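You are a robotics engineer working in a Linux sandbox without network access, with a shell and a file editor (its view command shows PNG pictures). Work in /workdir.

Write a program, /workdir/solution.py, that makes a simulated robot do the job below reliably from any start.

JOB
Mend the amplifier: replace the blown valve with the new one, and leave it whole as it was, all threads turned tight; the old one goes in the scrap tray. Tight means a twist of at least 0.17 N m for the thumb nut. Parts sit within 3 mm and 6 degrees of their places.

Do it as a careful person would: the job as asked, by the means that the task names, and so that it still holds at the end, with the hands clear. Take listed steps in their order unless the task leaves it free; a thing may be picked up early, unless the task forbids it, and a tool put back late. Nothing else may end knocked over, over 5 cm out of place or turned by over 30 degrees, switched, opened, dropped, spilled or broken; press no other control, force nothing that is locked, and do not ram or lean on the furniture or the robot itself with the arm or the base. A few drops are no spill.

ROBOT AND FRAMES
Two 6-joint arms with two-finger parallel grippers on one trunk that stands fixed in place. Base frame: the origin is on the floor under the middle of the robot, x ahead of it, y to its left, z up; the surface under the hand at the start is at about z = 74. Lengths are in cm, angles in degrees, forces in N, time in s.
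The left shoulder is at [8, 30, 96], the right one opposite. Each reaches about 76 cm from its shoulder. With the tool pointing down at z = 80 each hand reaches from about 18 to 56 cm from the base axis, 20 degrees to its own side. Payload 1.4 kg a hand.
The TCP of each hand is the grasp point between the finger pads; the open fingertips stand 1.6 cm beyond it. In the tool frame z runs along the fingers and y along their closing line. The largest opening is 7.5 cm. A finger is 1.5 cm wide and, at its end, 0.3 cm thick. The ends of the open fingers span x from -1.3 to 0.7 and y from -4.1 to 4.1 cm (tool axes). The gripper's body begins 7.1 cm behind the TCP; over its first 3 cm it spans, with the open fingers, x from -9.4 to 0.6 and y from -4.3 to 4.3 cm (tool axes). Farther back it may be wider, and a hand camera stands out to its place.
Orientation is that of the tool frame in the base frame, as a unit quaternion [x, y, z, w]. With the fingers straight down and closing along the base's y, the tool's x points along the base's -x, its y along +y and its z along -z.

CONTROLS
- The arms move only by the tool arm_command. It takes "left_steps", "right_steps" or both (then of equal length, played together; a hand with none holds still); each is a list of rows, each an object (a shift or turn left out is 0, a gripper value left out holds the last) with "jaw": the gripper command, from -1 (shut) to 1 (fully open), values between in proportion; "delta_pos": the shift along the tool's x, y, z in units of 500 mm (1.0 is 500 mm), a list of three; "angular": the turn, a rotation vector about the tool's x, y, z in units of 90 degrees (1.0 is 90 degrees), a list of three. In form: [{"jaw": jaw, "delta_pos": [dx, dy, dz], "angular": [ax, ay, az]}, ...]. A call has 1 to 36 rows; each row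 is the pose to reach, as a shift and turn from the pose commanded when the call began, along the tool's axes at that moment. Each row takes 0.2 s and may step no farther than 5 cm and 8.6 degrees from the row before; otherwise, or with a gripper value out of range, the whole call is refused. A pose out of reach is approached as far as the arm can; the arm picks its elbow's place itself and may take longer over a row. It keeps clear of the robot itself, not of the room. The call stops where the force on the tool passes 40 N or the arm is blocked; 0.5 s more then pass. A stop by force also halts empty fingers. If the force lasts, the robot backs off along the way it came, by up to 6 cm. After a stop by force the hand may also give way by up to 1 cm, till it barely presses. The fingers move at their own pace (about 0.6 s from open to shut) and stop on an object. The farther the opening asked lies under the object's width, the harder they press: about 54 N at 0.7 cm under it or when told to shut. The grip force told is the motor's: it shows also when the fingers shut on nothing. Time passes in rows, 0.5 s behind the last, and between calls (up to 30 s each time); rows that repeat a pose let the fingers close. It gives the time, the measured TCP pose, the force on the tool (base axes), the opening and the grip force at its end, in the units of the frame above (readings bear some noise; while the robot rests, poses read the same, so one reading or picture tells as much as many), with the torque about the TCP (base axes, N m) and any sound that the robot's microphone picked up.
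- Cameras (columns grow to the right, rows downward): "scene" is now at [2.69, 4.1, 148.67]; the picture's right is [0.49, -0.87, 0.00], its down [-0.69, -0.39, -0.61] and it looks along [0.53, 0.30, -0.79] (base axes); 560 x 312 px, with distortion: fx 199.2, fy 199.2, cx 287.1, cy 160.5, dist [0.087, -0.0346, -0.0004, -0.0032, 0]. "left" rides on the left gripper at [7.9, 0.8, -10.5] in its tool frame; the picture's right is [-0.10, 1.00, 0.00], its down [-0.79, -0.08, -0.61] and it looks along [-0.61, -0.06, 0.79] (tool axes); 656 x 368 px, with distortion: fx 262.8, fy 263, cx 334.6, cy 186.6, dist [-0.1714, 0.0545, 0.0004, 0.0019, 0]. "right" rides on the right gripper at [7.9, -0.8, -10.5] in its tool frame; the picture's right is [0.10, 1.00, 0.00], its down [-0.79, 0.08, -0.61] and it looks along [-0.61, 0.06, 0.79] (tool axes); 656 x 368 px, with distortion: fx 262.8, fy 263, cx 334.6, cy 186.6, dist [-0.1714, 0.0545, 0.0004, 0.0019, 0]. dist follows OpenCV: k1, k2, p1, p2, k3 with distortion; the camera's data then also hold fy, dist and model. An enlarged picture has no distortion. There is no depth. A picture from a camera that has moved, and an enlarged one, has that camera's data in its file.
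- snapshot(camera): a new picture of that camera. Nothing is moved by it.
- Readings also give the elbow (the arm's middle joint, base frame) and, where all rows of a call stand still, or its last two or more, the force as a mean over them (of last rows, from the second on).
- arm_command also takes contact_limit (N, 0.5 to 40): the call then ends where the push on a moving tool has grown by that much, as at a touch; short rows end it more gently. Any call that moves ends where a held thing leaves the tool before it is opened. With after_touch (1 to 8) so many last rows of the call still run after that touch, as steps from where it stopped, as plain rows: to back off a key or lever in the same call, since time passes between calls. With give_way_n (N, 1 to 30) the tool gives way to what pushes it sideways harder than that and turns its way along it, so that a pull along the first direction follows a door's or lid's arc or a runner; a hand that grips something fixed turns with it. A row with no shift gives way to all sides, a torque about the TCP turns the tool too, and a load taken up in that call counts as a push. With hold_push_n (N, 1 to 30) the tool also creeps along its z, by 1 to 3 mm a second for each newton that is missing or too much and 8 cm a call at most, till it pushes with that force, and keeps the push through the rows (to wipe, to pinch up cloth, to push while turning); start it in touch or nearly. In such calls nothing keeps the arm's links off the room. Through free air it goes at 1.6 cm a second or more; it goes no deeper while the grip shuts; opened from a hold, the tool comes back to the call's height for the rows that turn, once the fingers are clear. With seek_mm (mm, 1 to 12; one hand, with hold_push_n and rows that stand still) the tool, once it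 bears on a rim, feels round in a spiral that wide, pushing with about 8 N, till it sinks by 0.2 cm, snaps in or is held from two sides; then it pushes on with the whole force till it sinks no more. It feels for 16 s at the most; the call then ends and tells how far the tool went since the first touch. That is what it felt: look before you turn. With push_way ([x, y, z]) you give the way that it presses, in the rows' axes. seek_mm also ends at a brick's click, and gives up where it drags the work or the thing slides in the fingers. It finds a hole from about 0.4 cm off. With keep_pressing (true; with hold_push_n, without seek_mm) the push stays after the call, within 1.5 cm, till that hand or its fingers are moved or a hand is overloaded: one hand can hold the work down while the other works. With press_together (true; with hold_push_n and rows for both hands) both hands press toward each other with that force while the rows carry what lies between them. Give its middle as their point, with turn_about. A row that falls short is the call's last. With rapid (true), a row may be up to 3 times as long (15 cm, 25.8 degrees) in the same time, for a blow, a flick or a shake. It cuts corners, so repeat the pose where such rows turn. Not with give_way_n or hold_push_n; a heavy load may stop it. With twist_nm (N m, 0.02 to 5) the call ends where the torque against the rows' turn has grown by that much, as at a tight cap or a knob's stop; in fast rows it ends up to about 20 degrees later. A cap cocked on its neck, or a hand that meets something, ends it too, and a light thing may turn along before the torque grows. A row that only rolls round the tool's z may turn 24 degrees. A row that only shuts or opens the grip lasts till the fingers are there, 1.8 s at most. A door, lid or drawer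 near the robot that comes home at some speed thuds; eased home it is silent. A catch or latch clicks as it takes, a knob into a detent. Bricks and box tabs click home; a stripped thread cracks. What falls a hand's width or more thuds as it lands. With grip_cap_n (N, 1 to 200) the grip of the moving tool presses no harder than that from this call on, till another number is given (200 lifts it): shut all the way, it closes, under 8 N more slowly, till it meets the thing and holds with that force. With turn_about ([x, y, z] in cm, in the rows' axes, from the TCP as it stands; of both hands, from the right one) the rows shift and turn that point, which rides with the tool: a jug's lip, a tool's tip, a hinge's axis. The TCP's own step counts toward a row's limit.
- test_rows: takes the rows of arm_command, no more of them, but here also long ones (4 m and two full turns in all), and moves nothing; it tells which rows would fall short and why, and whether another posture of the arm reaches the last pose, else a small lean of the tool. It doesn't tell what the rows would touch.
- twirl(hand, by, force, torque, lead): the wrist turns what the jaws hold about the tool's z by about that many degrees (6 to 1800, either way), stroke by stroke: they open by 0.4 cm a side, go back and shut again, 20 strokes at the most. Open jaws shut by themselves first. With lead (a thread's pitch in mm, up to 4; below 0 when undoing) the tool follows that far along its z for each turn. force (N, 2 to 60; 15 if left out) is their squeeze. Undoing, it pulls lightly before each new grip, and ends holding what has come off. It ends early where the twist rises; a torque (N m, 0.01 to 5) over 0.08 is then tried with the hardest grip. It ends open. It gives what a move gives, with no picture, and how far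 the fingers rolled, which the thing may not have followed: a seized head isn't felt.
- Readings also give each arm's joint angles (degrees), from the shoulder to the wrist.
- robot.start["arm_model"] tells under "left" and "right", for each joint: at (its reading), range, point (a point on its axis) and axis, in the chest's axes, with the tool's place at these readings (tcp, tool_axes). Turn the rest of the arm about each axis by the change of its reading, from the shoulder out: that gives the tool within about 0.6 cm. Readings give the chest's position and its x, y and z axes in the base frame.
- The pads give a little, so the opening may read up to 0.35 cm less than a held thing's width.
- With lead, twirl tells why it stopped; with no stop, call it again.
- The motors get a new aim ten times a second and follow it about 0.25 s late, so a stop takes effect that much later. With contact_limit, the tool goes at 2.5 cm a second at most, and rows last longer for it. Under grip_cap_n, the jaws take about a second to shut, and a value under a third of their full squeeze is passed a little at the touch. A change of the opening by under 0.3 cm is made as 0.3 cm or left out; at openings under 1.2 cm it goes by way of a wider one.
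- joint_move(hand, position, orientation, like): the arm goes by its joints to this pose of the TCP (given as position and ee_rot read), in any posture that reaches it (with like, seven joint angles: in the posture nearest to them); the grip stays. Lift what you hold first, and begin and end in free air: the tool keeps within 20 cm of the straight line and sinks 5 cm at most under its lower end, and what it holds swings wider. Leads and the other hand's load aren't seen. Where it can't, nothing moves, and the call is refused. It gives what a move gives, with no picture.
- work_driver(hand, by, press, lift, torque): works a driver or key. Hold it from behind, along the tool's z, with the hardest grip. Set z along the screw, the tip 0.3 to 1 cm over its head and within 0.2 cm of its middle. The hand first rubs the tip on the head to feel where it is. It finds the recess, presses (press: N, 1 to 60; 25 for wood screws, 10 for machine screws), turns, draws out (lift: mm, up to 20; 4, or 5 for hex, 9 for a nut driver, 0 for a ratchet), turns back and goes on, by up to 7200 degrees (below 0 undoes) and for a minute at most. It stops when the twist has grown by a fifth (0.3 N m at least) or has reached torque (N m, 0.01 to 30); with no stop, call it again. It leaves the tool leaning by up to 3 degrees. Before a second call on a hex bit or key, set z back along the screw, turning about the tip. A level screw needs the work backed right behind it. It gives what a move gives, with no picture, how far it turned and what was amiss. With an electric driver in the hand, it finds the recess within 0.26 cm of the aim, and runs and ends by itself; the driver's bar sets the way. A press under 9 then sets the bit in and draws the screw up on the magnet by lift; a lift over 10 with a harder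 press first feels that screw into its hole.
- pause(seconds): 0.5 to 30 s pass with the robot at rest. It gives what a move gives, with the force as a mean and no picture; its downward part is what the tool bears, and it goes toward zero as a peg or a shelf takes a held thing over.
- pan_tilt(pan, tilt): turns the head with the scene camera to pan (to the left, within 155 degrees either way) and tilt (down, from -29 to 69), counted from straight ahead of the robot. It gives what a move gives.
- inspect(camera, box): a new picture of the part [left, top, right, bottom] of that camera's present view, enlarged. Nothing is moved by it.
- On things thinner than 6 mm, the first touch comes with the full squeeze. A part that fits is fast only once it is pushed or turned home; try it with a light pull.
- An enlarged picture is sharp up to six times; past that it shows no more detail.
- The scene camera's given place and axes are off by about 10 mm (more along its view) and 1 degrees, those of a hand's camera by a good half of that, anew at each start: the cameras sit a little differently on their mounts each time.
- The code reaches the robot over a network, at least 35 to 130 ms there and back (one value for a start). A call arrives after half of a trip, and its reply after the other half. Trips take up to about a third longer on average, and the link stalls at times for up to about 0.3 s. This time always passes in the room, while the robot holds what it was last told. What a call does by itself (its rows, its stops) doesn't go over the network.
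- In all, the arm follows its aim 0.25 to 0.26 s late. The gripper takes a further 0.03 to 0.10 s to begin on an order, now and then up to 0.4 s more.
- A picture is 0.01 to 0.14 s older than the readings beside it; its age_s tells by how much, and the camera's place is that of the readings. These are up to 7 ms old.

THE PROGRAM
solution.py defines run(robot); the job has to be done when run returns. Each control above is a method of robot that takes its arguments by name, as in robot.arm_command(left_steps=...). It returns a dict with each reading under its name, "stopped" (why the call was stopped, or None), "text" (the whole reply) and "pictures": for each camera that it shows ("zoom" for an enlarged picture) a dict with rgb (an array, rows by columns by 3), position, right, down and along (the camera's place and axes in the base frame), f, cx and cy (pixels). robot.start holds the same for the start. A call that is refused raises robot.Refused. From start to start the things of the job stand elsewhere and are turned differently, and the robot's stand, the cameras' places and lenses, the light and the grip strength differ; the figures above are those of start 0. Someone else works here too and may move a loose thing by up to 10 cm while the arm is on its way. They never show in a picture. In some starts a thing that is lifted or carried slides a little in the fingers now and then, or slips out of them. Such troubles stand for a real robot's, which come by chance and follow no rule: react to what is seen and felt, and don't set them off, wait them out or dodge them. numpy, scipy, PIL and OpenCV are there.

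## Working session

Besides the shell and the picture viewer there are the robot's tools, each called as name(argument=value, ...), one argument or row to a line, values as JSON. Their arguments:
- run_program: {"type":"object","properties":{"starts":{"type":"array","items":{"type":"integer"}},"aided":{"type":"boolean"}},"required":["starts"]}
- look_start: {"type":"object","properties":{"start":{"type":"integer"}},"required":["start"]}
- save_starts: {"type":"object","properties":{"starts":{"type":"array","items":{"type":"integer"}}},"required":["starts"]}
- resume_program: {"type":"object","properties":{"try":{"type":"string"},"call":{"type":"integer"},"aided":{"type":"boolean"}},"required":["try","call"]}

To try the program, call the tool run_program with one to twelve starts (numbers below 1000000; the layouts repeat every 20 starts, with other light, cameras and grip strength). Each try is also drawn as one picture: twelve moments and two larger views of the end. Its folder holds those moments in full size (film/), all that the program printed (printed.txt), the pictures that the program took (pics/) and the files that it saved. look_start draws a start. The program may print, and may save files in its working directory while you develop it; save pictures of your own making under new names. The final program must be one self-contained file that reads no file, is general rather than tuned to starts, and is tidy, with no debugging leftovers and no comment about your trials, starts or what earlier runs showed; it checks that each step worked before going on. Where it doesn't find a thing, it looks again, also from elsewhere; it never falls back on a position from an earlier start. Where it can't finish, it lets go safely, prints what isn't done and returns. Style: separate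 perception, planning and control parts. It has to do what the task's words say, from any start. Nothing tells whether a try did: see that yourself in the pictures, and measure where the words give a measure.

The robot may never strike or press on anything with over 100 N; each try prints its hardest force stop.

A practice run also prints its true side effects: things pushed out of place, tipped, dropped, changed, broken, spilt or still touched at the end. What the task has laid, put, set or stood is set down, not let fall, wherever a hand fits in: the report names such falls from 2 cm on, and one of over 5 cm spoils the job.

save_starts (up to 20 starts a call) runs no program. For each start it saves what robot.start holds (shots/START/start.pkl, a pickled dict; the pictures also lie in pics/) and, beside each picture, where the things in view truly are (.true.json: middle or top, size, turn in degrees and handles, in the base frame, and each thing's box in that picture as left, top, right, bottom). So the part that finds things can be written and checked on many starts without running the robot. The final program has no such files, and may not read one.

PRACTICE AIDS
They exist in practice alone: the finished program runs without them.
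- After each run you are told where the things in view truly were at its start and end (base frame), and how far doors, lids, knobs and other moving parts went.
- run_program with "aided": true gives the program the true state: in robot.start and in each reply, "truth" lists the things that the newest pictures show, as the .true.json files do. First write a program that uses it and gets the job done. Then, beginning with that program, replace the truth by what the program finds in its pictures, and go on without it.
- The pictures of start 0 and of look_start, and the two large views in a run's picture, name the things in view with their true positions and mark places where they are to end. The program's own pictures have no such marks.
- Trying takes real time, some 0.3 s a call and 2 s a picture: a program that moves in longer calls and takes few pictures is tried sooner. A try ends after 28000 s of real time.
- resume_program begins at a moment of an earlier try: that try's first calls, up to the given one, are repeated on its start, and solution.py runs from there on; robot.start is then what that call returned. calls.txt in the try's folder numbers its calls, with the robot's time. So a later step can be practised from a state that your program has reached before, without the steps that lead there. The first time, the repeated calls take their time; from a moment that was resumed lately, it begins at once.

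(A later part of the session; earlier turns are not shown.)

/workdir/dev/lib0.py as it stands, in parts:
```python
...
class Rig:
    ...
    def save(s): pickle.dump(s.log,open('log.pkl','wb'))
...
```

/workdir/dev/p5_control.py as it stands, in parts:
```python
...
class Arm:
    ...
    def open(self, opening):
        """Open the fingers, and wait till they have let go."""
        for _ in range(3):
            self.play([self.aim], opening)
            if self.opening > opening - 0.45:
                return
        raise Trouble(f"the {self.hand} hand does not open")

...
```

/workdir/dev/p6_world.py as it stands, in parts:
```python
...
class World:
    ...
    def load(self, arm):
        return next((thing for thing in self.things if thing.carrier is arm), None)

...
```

View /workdir/runs/049_start1004/film.png

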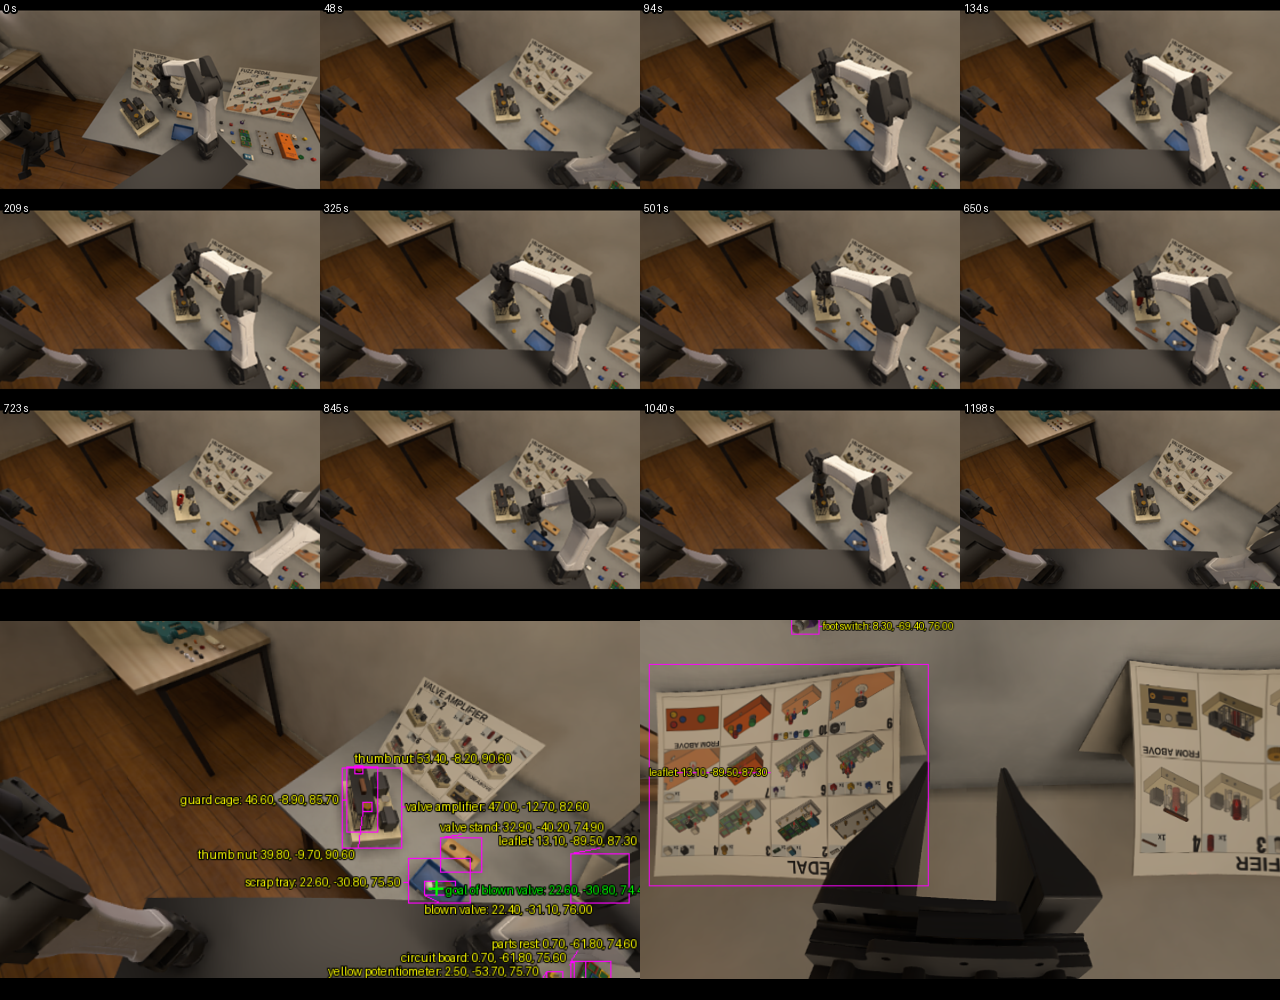

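```bash
cd /workdir; ls runs/049_start1004 runs/049_start1004/film; cat runs/049_start1004/printed.txt | head; python3 -c "
from PIL import Image
import glob
for f in sorted(glob.glob('runs/049_start1004/film/*'))[-3:]: print(f, Image.open(f).size)
print(Image.open('runs/049_start1004/film.png').size)"
```

```text
runs/049_start1004:
calls.txt
film
film.png
pics
printed.txt
solution.py

runs/049_start1004/film:
00_0s.png
01_48s.png
02_94s.png
03_134s.png
04_209s.png
05_325s.png
06_501s.png
07_650s.png
08_723s.png
09_845s.png
10_1040s.png
11_1198s.png
While fitting the keeper bar: the keeper bar is not where it was.
The amplifier is mended.
runs/049_start1004/film/09_845s.png (640, 400)
runs/049_start1004/film/10_1040s.png (640, 400)
runs/049_start1004/film/11_1198s.png (640, 400)
(1280, 1000)
```

```bash
cd /workdir; ls runs/049_start1004/pics | tail -6; ls runs/049_start1004/pics | wc -l; cat > dev/ends.py <<'E'
import sys,glob
from PIL import Image, ImageDraw
runs=sorted(glob.glob('/workdir/runs/%s_*'%sys.argv[1])); W,H=400,300
sheet=Image.new('RGB',(W*4,H*((len(runs)+3)//4)))
for i,r in enumerate(runs):
    f=sorted(glob.glob(r+'/pics/*zoom*.png'),key=lambda p:int(p.split('/')[-1].split('_')[0]))[-1]
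    im=Image.open(f).convert('RGB'); w,h=im.size; c=min(w,h*W//H); im=im.crop(((w-c)//2,0,(w+c)//2,h)).resize((W,H),Image.LANCZOS)
    im=im.point(lambda v:255*(v/255)**0.7); ImageDraw.Draw(im).text((4,4),r.split('/')[-1],fill=(255,255,0)); sheet.paste(im,(i%4*W,i//4*H))
sheet.save('/workdir/pics/a.png')
E
python3 dev/ends.py 049
```

```text
907_scene.json
907_scene.png
908_zoom.json
908_zoom.png
909_zoom.json
909_zoom.png
270
```

View /workdir/pics/a.png

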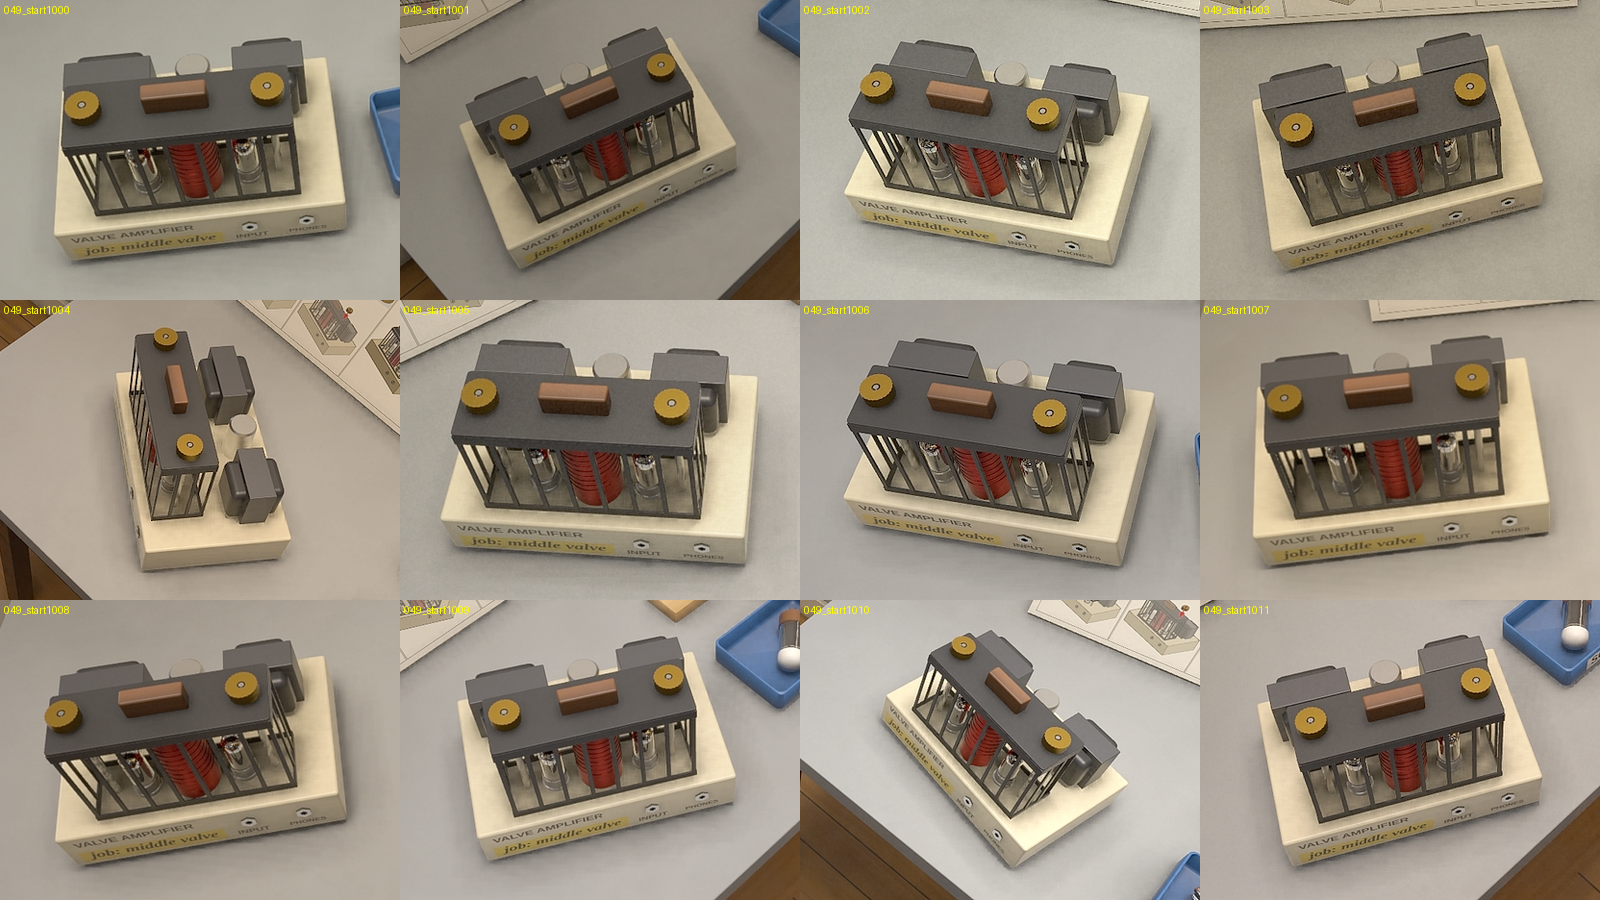

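```bash
cd /workdir; cat runs/049_start1004/pics/909_zoom.json; python3 - <<'E'
import glob,json
import numpy as np
fs=sorted(glob.glob('/workdir/runs/049_start1000/pics/*zoom.json'),key=lambda p:int(p.split('/')[-1].split('_')[0]))
for f in fs[-34:]:
    j=json.load(open(f)); print(f.split('/')[-1], np.round(j['position'],0), round(j['f']))
E
```

```text
{"position": [3.22, 0.01, 148.04], "right": [0.0012, -1.0, 0.0], "down": [-0.839, -0.001, -0.5441], "along": [0.5441, 0.0006, -0.839], "f": 764.5, "cx": 149.5, "cy": 148.8, "age_s": 0.021}527_zoom.json [33. 18. 98.] 480
530_zoom.json [44. 47. 88.] 396
534_zoom.json [44. 46. 86.] 349
544_zoom.json [ 43.  24. 102.] 389
547_zoom.json [ 43.  24. 102.] 315
551_zoom.json [ 43.  24. 101.] 366
569_zoom.json [ 43.  24. 102.] 388
571_zoom.json [ 43.  24. 102.] 395
575_zoom.json [44. 26. 97.] 399
579_zoom.json [44. 26. 95.] 369
586_zoom.json [ 31.  12. 110.] 493
588_zoom.json [ 31.  12. 110.] 339
593_zoom.json [ 31.  12. 107.] 458
605_zoom.json [31. 12. 99.] 366
617_zoom.json [ 31.  12. 101.] 384
619_zoom.json [ 31.  12. 101.] 402
622_zoom.json [35.  4. 89.] 981
626_zoom.json [34.  4. 87.] 949
633_zoom.json [ 36.  12. 104.] 378
635_zoom.json [ 36.  12. 104.] 922
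640_zoom.json [ 37.  12. 102.] 370
651_zoom.json [ 39.  -1. 102.] 314
672_zoom.json [ 39.  -1. 102.] 311
691_zoom.json [ 39.  -1. 102.] 308
719_zoom.json [41. 42. 89.] 983
723_zoom.json [40. 41. 87.] 954
731_zoom.json [ 34.  24. 104.] 379
733_zoom.json [ 34.  24. 104.] 910
738_zoom.json [ 34.  23. 102.] 342
748_zoom.json [ 43.  10. 102.] 384
769_zoom.json [ 43.  10. 102.] 385
794_zoom.json [ 43.  10. 102.] 385
820_zoom.json [  3.  -0. 148.] 221
821_zoom.json [  3.  -0. 148.] 977
```

```bash
cd /workdir; cat > dev/bars.py <<'E'
import sys,glob,json
import numpy as np
from PIL import Image, ImageDraw
runs=sorted(glob.glob('/workdir/runs/%s_*'%sys.argv[1])); W,H=400,260
sheet=Image.new('RGB',(W*4,H*((len(runs)+3)//4)))
num=lambda p:int(p.split('/')[-1].split('_')[0])
for i,r in enumerate(runs):
    fs=sorted(glob.glob(r+'/pics/*zoom.json'),key=num); J=[json.load(open(f)) for f in fs]; P=np.array([j['position'] for j in J])
    pairs=[k for k in range(1,len(fs)) if num(fs[k])-num(fs[k-1])==2 and np.linalg.norm(P[k]-P[k-1])<0.1 and P[k][2]<130 and J[k]['f']<800 and num(fs[k-1])-num(fs[k-2])>8 and num(fs[k+1])-num(fs[k])<=8 and np.linalg.norm(P[k+1]-P[k])>1]
    f=fs[pairs[-2]].replace('.json','.png')
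    im=Image.open(f).convert('RGB'); w,h=im.size; c=min(w,h*W//H); im=im.crop(((w-c)//2,0,(w+c)//2,h)).resize((W,H),Image.LANCZOS)
    im=im.point(lambda v:255*(v/255)**0.7); ImageDraw.Draw(im).text((4,4),r.split('/')[-1]+' '+str(num(f)),fill=(255,255,0)); sheet.paste(im,(i%4*W,i//4*H))
sheet.save('/workdir/pics/a.png')
E
python3 dev/bars.py 049
```

```text
(no output)
```

View /workdir/pics/a.png

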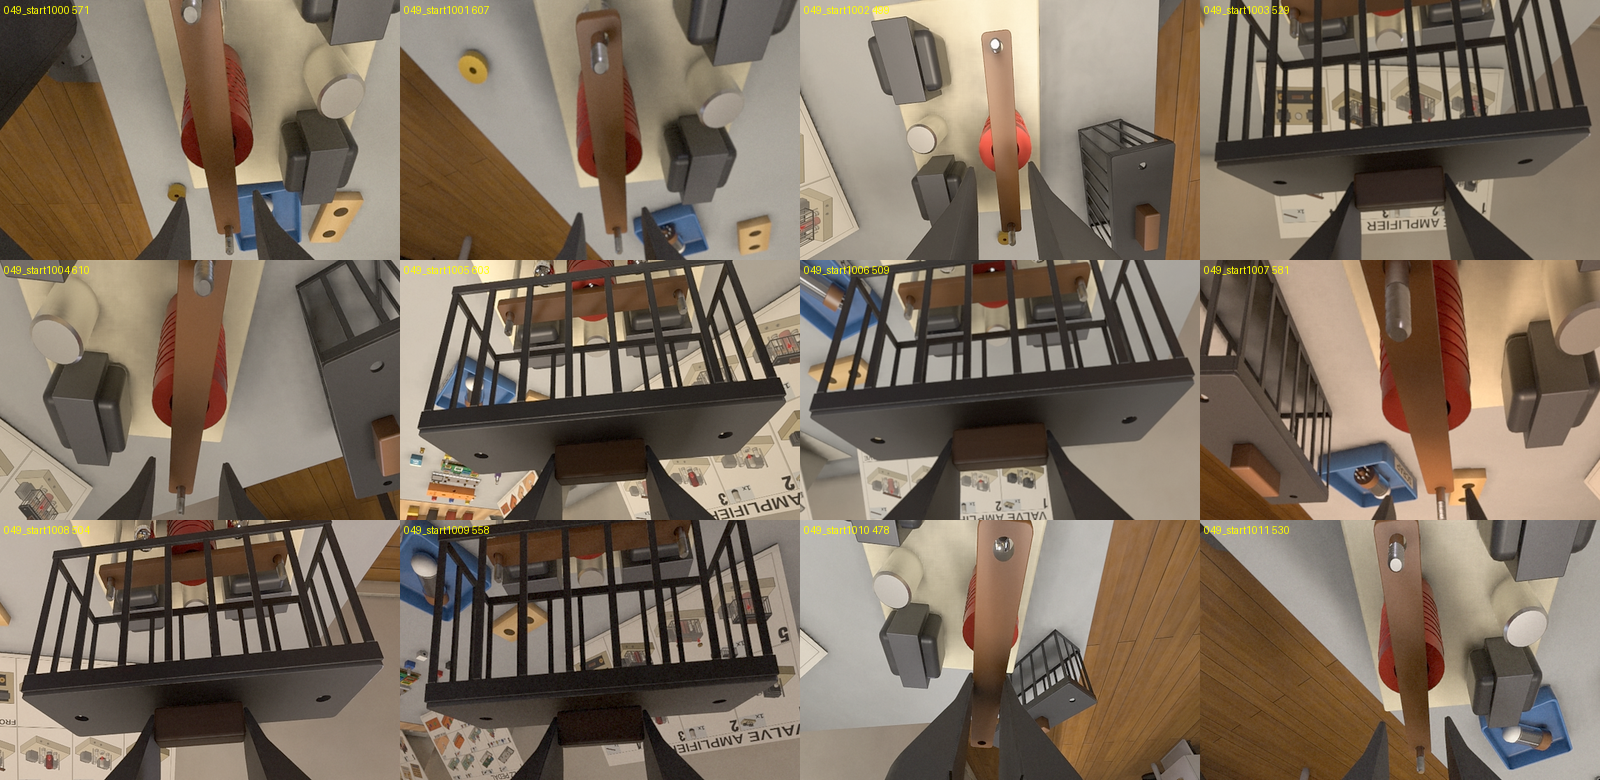

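```bash
cd /workdir/dev; cat p6_world.py; grep -h "heard" ../runs/04[0-8]_*/trace.txt | awk '{$1="";$2=""; print}' | sort | uniq -c | sort -rn | head; grep -l Traceback ../runs/04*/printed.txt
```

```text
# =============================================================================
# Perception: the things of the job and where they are
# =============================================================================

PINCH, FINGERTIP = np.array([-0.1, 0.0, 0.9]), np.array([0.1, 0.0, 1.45])


def standing(period):
    """The ways to stand for a thing that looks the same after turning by `period`."""
    return turn_z(np.arange(0, period, 15.0))


def lying(middle, height, tilt):
    """The ways to lie for a round thing, with its middle over the origin."""
    return standing(360) @ shift(0, 0, height) @ turn_y(tilt) @ shift(0, 0, -middle)


def fit_outline(view, likeness, solids, poses, reach, loyalty=0.0):
    """Slide a small body level, by `reach` at most, till pixels of its colour fill its outline and no more.

    Of several poses, the first is kept unless another has more support by `loyalty`.
    """
    cell, half, middle = 0.06, 3.3, apply(poses[0], bounding_ball(solids)[0])
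    pattern, ground = (view.project(table_grid(middle, size, cell, middle[2]))[0] for size in (half, half + reach))
    seen, fits = sample(likeness, ground), []
    for pose in poses:
        outline = view.outline(pose, solids)
        inside = sample(outline, pattern) > 0.5
        ring = ndimage.binary_dilation(inside, iterations=7) & ~inside
        template = inside / max(inside.sum(), 1) - ring / max(ring.sum(), 1)
        scores = cv2.matchTemplate(seen, np.float32(template), cv2.TM_CCORR)
        slide = cell * (np.array(np.unravel_index(scores.argmax(), scores.shape)) - len(scores) // 2)
        fits.append(Fit(shift(*slide, 0) @ pose, support=scores.max(), amount=np.sqrt(outline.sum())))
    return max(fits, key=lambda fit: fit.support + loyalty * (fit is fits[0]))


def face_shades(view, pose, radii):
    """Brightness along circles on the face of a nut that a view shows, and how squarely it shows the top."""
    facing, angles = unit(apply(inverse(pose), view.pose[:3, 3]))[2], np.linspace(0, 2 * np.pi, 48, endpoint=False)
    x, y = np.outer(radii, np.cos(angles)), np.outer(radii, np.sin(angles))
    pixels, depth = view.project(apply(pose, np.dstack([x, y, 0 * x + NUT_HEIGHT * (facing > 0)])))
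    return np.log(view.colours(pixels, round(max(0.7, 0.02 * view.f / depth.mean()), 1)).mean(-1) + 20), facing


def hole_contrast(view, pose):
    """How well the rim of a nut's hole shows where a pose has it."""
    (inner, outer, face), _ = face_shades(view, pose, (0.24, 0.44, 0.6))
    return np.median(np.abs(inner - outer) - np.abs(outer - face))


def right_way_round(view, pose):
    """A nut's pose, turned over if need be. The face that shows is plain unless it bears the collar."""
    over, radii = shift(0, 0, NUT_HEIGHT + COLLAR) @ turn_y(180), np.linspace(0.42, 0.98, 15)
    facing = face_shades(view, pose, radii)[1]
    if abs(facing) < 0.42:
        return pose
    top_shown = pose if facing > 0 else pose @ over
    shade = face_shades(view, top_shown, radii)[0]
    roughness = np.abs(shade[4:] + shade[:-4] - 2 * shade[2:-2]).max(0).mean()
    return top_shown if roughness < 0.15 else top_shown @ over


class Thing:
    """A thing of the job. It stands at `offset` from its carrier, or else in the base frame.

    It looks the same after a spin by `period`. `seat` is its place on the amplifier, `grasp` the
    number of its latest grasp among those of its `handling`, and `bias` the error, in the tool's
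    frame, of its fit when it is in a hand. A fit with more support than `sure` leaves no doubt.
    """

    def __init__(self, name, solids, period, attitudes=None, seat=None, bulk=None, sure=0.62):
        self.name, self.solids, self.seat, self.sure = name, solids, seat, sure
        self.attitudes = standing(period) if attitudes is None else attitudes
        self.spins = turn_z(np.arange(0, 360, period))
        self.bulk, self.balls = bulk or solids, cover(solids)
        self.slopes = np.unique(np.rint(angle_between(self.attitudes[:, :3, 2], UP)))
        self.known, self.carrier, self.offset = False, None, None
        self.handling, self.grasp, self.bias = None, None, np.eye(4)

    @property
    def pose(self):
        return self.offset if self.carrier is None else self.carrier.pose @ self.offset

    def middle(self, pose=None):
        return apply(self.pose if pose is None else pose, bounding_ball(self.solids)[0])

    def bottom(self, pose):
        return apply(pose, corners_of(self.solids))[:, 2].min()

    def floor(self, pose):
        """The height of what bears it."""
        return self.bottom(pose) if self.bottom(pose) > TABLE + 1.5 else TABLE

    def ways_to_rest(self):
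        """Its attitudes, in groups of the same slope."""
        slopes = angle_between(self.attitudes[:, :3, 2], UP)
        return [self.attitudes[np.abs(slopes - slope) < 1] for slope in self.slopes]

    def stands_on_table(self):
        return self.known and self.pose[2, 2] > 0.9 and self.floor(self.pose) == TABLE

    def lies_askew(self, pose):
        """Whether it leans on something, or has come to rest above the table."""
        return np.abs(self.slopes - angle_between(pose[:3, 2], UP)).min() > 8 or self.floor(pose) > TABLE

    def shown_in(self, view):
        return view.without_glare() if self.solids is NUT else view

    def put(self, pose, carrier=None):
        self.known, self.carrier = True, carrier
        self.offset = pose if carrier is None else inverse(carrier.pose) @ pose

    def found_at(self, pose):
        """Take the pose, among those that look alike, that is turned least from the last one."""
        poses = pose @ self.spins
        alike = [1] if self.offset is None else np.einsum("nij,ij->n", poses[:, :3, :3], self.pose[:3, :3])
        self.put(poses[np.argmax(alike)])

    def come_to_rest(self):
        """Tip into the nearest of the ways to rest on a table."""
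        axis, middle = self.pose[:3, 2], self.middle()
        tips = self.slopes - angle_between(axis, UP)
        tip = turn(np.radians(tips[np.abs(tips).argmin()]) * unit(np.cross(UP, axis)))
        self.put(shift(middle) @ tip @ shift(-middle) @ self.pose)

    def lose(self):
        self.put(self.pose)
        self.known = False


class World:
    """What is believed about the table, and how pictures correct it."""

    def __init__(self, calibration, arms):
        self.calibration, self.arms, self.table = calibration, arms, TableMap()
        self.uncluttered, self.snags = self.table.explained, []
        socket, valve_attitudes = shift(0, 0, DECK + 0.1), lying(4, 1.5, 92)
        nut_attitudes = np.vstack([standing(1), lying(0.7, NUT_RADIUS, 90), [shift(0, 0, NUT_HEIGHT) @ turn_y(180)]])
        shield_attitudes = np.vstack([standing(1), lying(4.4, 2.04, 90)])
        self.chassis = Thing("amplifier", CHASSIS, 360)
        self.nuts = [Thing("thumb nut", NUT, 5, nut_attitudes, shift(x, 0, DECK + CAGE_HEIGHT))
                     for x in (-STUD_X, STUD_X)]
        self.cage = Thing("guard cage", CAGE, 180, seat=shift(0, 0, DECK), bulk=CAGE_BULK)
        self.bar = Thing("keeper bar", BAR, 180, seat=shift(0, 0, DECK + SHIELD_HEIGHT), sure=0.7)
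        self.shield = Thing("valve shield", SHIELD, 5, shield_attitudes, shift(0, 0, DECK))
        self.old_valve = Thing("blown valve", valve_solids("brown"), 5, valve_attitudes, socket, sure=0.73)
        self.new_valve = Thing("new valve", valve_solids("black"), 5, valve_attitudes, socket, sure=0.73)
        self.tray = Thing("scrap tray", TRAY, 180, bulk=TRAY_BULK)
        self.stand = Thing("valve stand", STAND, 180)
        self.covers = [*self.nuts, self.cage, self.bar, self.shield]
        self.large_parts = [self.cage, self.bar, self.shield, self.old_valve, self.new_valve]
        self.things = [self.chassis, *self.covers, self.old_valve, self.new_valve, self.tray, self.stand]
        self.chassis.carrier, self.chassis.offset = calibration, np.eye(4)
        for part in (*self.covers, self.old_valve):
            part.carrier, part.offset = self.chassis, part.seat

    def load(self, arm):
        return next((thing for thing in self.things if thing.carrier is arm), None)

    def fitted(self, part):
        return part.carrier is self.chassis

    def present(self):
        return [thing for thing in self.things if (self.chassis if self.fitted(thing) else thing).known]

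    def shape(self, thing):
        """A thing's solids with those of the parts fitted to it."""
        return thing.solids + [solid.shifted(part.offset[:3, 3])
                               for part in self.things if part.carrier is thing for solid in part.solids]

    def arm_body(self, arm):
        return np.eye(4), [Balls(*arm_balls(arm.hand, arm.true_joints, arm.opening))]

    def own_bodies(self, view):
        """The robot as a view shows it."""
        return [(np.eye(4), TRUNK)] + [(arm.pose, finger_solids(arm.opening)) if hand == view.camera
                                       else self.arm_body(arm) for hand, arm in self.arms.items()]

    def surroundings(self, view, thing):
        return self.own_bodies(view) + [(other.pose, other.solids) for other in self.present()
                                        if other is not thing and other.carrier is not thing]

    def map_table(self, view):
        colour, self.table = self.table.colour_in(view), TableMap()
        resting = [(thing.pose, thing.solids) for thing in self.present()]
        self.table.update(view, colour, resting, self.own_bodies(view))
        self.uncluttered = self.uncluttered | self.table.explained

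    def work_area(self):
        """The cells of the table that have been seen without foreign things on them."""
        return self.uncluttered & (self.table.inland > 0)

    def fit_fingers(self, view, before=None):
        """Fit the fingers in their own camera's view, going on from an earlier fit."""
        view.pose = CAMERA_MOUNT[view.camera]
        pose, doubt = np.eye(4), spread(view.pose, (0.4, 0.4, 0.7), 0.4)
        if before:
            pose, doubt = before.pose, 2 * before.covariance + 0.003 * doubt
        return fit_body([view], pose, finger_solids(self.arms[view.camera].opening), doubt, spacing=4)

    def observe_amplifier(self, view):
        """Learn from a picture of the amplifier. Returns False if it is not to be seen where it should be."""
        calibration, shape, others = self.calibration, self.shape(self.chassis), self.surroundings(view, self.chassis)
        calibration.loosen_amplifier(0.02, 0.05)
        doubt = 2 * calibration.amplifier_doubt(view) + spread(view.pose, 0.1, 0.3)
        fit = fit_body([view], calibration.amplifier, shape, doubt, others)
        if fit.support < 0.8:
            again = fit_body([view], fit.pose, shape, doubt / 4, others)
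            fit = again if again.support > fit.support + 0.05 else fit
        if fit.support < 0.6 or fit.amount < 40 or calibration.surprise(view, fit)[2] > 6.5:
            return False
        calibration.learn(view, fit)
        view.pose = calibration.true_camera(view.camera, view.reported, view.joints)
        return True

    def relearn_arm(self, view):
        """Learn an arm's errors afresh, if its camera's picture shows the amplifier."""
        before = self.calibration.covariance.copy()
        self.calibration.loosen_arm(view.camera)
        if self.observe_amplifier(view):
            return True
        self.calibration.covariance = before
        return False

    def brassiness(self, view, nut):
        """How much each pixel looks like the brass of a nut, with the other nut left out."""
        rgb = view.without_glare().blurred(1.0) / self.table.colour_in(view)
        brass = np.clip(5 * (rgb[..., 1] - rgb[..., 2]) / (rgb[..., 1] + rgb[..., 2] + 0.1) - 0.5, 0, 1)
        for other in self.present():
            if other in self.nuts and other is not nut:
                brass[view.outline(other.pose, [Cylinder(0, 0, NUT_RADIUS + 0.15, 0, NUT_HEIGHT + 0.1, "brass")])] = 0
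        return brass

    def fit_resting(self, view, thing, guess, distance, angle):
        """Fit a thing that may have slid and turned on the table by about so much."""
        if thing in self.nuts and guess[2, 2] < 0.9:
            middle = thing.middle(guess)
            poses = shift(middle) @ turn_z(angle * np.r_[0:7, -6:0]) @ shift(-middle) @ guess
            return fit_outline(view, self.brassiness(view, thing), NUT, poses, 3 * distance, loyalty=0.02)
        rise, tilt = (distance, angle) if thing not in self.nuts and thing.lies_askew(guess) else (0.05, 0.3)
        freedom = spread(shift(thing.middle(guess)), (distance, distance, rise), (tilt, tilt, angle))
        fit = fit_body([thing.shown_in(view)], guess, self.shape(thing), self.calibration.camera_doubt(view) + freedom,
                       self.surroundings(view, thing), spacing=5)
        if thing is not self.chassis:
            # The distance told by its size is about as doubtful as the height of the table.
            ray, sunk = thing.middle(fit.pose) - view.pose[:3, 3], thing.floor(guess) - thing.bottom(fit.pose)
            fit.pose = shift(0.4 * sunk * ray[2] * ray / (ray @ ray)) @ fit.pose
        return fit

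    def fit_gripped(self, view, thing, distance, angle):
        """Fit a thing that may have slid and swung between the fingers by about so much."""
        tool = self.arms[view.camera].pose
        freedom = spread(tool @ shift(PINCH), (distance, 0.04, distance), (0.4, angle, 0.4))
        bias = tool @ thing.bias @ inverse(tool)
        fit = fit_body([thing.shown_in(view)], bias @ thing.pose, thing.solids, freedom,
                       self.surroundings(view, thing), spacing=5)
        fit.pose = inverse(bias) @ fit.pose
        return fit

    def fit_seated(self, view, part):
        """Fit a part that should be sitting on its seat."""
        pose = self.chassis.pose @ part.seat
        freedom = spread(shift(part.middle(pose)), (0.12, 0.12, 0.5), (1.5, 1.5, 1.5))
        return fit_body([view], pose, part.solids, freedom, self.surroundings(view, part), spacing=5)

    def near_seat(self, part, pose, distance):
        return np.linalg.norm(part.middle(pose) - part.middle(self.chassis.pose @ part.seat)) < distance

    def tray_is_filled(self, view):
        """Whether something covers a part of the tray's floor."""
        x, y = combinations(np.linspace(-5.5, 5.5, 34), np.linspace(-4, 4, 25))
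        pixels, depth = view.project(apply(self.tray.pose, np.column_stack([x, y, 0 * x + TRAY_FLOOR])))
        seen = view.contains(pixels) & (view.cast(pixels, self.own_bodies(view))[0] > depth)
        return (warmth(view.colours(pixels[None])[0][seen]) > -0.08).sum() > 20

    def resting_points(self, view, pixel):
        """Where the middle of a nut that shows at a pixel can be: over the table, or on top of something."""
        points = [view.on_plane(pixel, TABLE + 0.7)]
        for thing in self.present():
            for solid in thing.bulk:
                point = view.on_plane(pixel, apply(thing.pose, solid.corners)[:, 2].max() + 0.7)
                if solid.distance(apply(inverse(thing.pose), [point - 0.7 * UP]))[0] < 0.2:
                    points.append(point)
        return [point for point in points if self.table.lookup(self.work_area(), point, False)]

    def nut_guesses(self, view, nut):
        """Places where a view shows a bit of brass that belongs to nothing else."""
        brass = self.brassiness(view, nut) > 0.8
        stats, pixels = cv2.connectedComponentsWithStats(brass.astype(np.uint8))[2:]
        pixels, sizes = pixels[1:], np.sqrt(stats[1:, cv2.CC_STAT_AREA]) / view.f
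        hidden_from, found = view.cast(pixels, self.surroundings(view, nut))[0], []
        for pixel, size, limit in zip(pixels[sizes > 0.005], sizes[sizes > 0.005], hidden_from[sizes > 0.005]):
            for point in self.resting_points(view, pixel):
                depth = view.project(point)[1]
                if depth < limit and 0.6 < size * depth < 3.4:
                    doubt = 0.1 * np.linalg.norm(point - nut.middle()) + abs(size * depth - 2)
                    found.append((doubt, shift(point - 0.7 * UP)))
        return [pose for _, pose in sorted(found, key=lambda hit: hit[0])[:4]]

    def guesses(self, view, thing):
        """Where in a view a lost thing may be, the likeliest first."""
        if thing in self.nuts:
            return self.nut_guesses(view, thing)
        found = scan(view, self.table, self.shape(thing), thing.attitudes, self.surroundings(view, thing), 4)
        if thing is not self.chassis and thing.offset is not None:
            found.sort(key=lambda hit: 0.003 * np.linalg.norm(thing.middle(hit[1]) - thing.middle()) - hit[0])
        shoulders = [arm_base(hand) for hand in HANDS]
        return [pose for score, pose in found if score > 0.1 and cdist([thing.middle(pose)], shoulders).min() < 82]

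    def recognise_nut(self, view, nut, guess, radius):
        brass, floor, fits = self.brassiness(view, nut), nut.floor(guess), []
        found = fit_outline(view, brass, NUT, shift(*nut.middle(guess)[:2], floor) @ nut.attitudes, radius)
        for attitudes in nut.ways_to_rest() if found.support > 0.5 else ():
            poses = shift(*nut.middle(found.pose)[:2], floor) @ np.concatenate([attitudes, turn_z(7.5) @ attitudes])
            pose = right_way_round(view, fit_outline(view, brass, NUT, poses, 1.2).pose)
            fits.append(fit_outline(view, brass, NUT, [raised(pose, floor - nut.bottom(pose))], 0.6))
        best = max(fits, key=lambda fit: fit.support + np.clip(hole_contrast(view, fit.pose), 0, 0.2), default=found)
        return best if best.support > 0.6 else None

    def recognise(self, view, thing, guess, radius):
        """The fit of a thing that a view shows within `radius` of a guess, if it does."""
        if thing in self.nuts:
            return self.recognise_nut(view, thing, guess, radius)
        near = guess[:3, 3] if thing is self.chassis else thing.middle(guess)
        others, fits = self.surroundings(view, thing), []
        for attitudes in thing.ways_to_rest():
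            count = 2 if attitudes[0, 2, 2] < 0.7 else 1
            found = search(view, self.table, self.shape(thing), attitudes, near, radius, others, count)
            fits += [self.fit_resting(view, thing, guess, 0.8, 8) for score, guess in found if score > 0.15]
        best = max(fits, key=lambda fit: fit.support, default=None)
        return best if best and best.support > thing.sure else None

    def clues(self, view, thing):
        return Clues(view, self.table, self.work_area(), thing.solids, self.surroundings(view, thing))

    def recognise_fallen(self, clues, thing):
        """The fit, at any attitude, of a thing that several views show near where it was lost, if they do."""
        def refit(clue, pose, distance, angle):
            doubt = self.calibration.camera_doubt(clue.view) + spread(shift(thing.middle(pose)), distance, angle)
            return fit_body([clue.view], pose, thing.solids, doubt, clue.others, spacing=5)

        def merit(fits):
            return sum(fit.amount * fit.support ** 2 for fit in fits)

        def best_fit(pose):
            return max((refit(clue, pose, 0.7, 9) for clue in clues), key=lambda fit: merit([fit]))

        fits = [best_fit(pose) for pose in search_freely(clues, thing.solids, thing.middle(), 22, 14)]
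        middle = bounding_ball(thing.solids)[0]
        over = shift(middle) @ turn_x(180) @ shift(-middle)
        poses = [best_fit(fit.pose @ twist).pose for fit in sorted(fits, key=lambda fit: -merit([fit]))[:3]
                 for twist in (np.eye(4), over)]
        fits = max(([refit(clue, pose, 0.3, 3) for clue in clues] for pose in poses), key=merit, default=[])
        fits = [fit for fit in fits if fit.support > thing.sure + 0.05 and fit.amount > 25]
        return fits[-1] if len(fits) > 1 else None
    145   heard pop
    139   heard snap
      5   heard thud
      3   heard thud, thud
      1   heard thud, thud, thud
      1   heard crash
```

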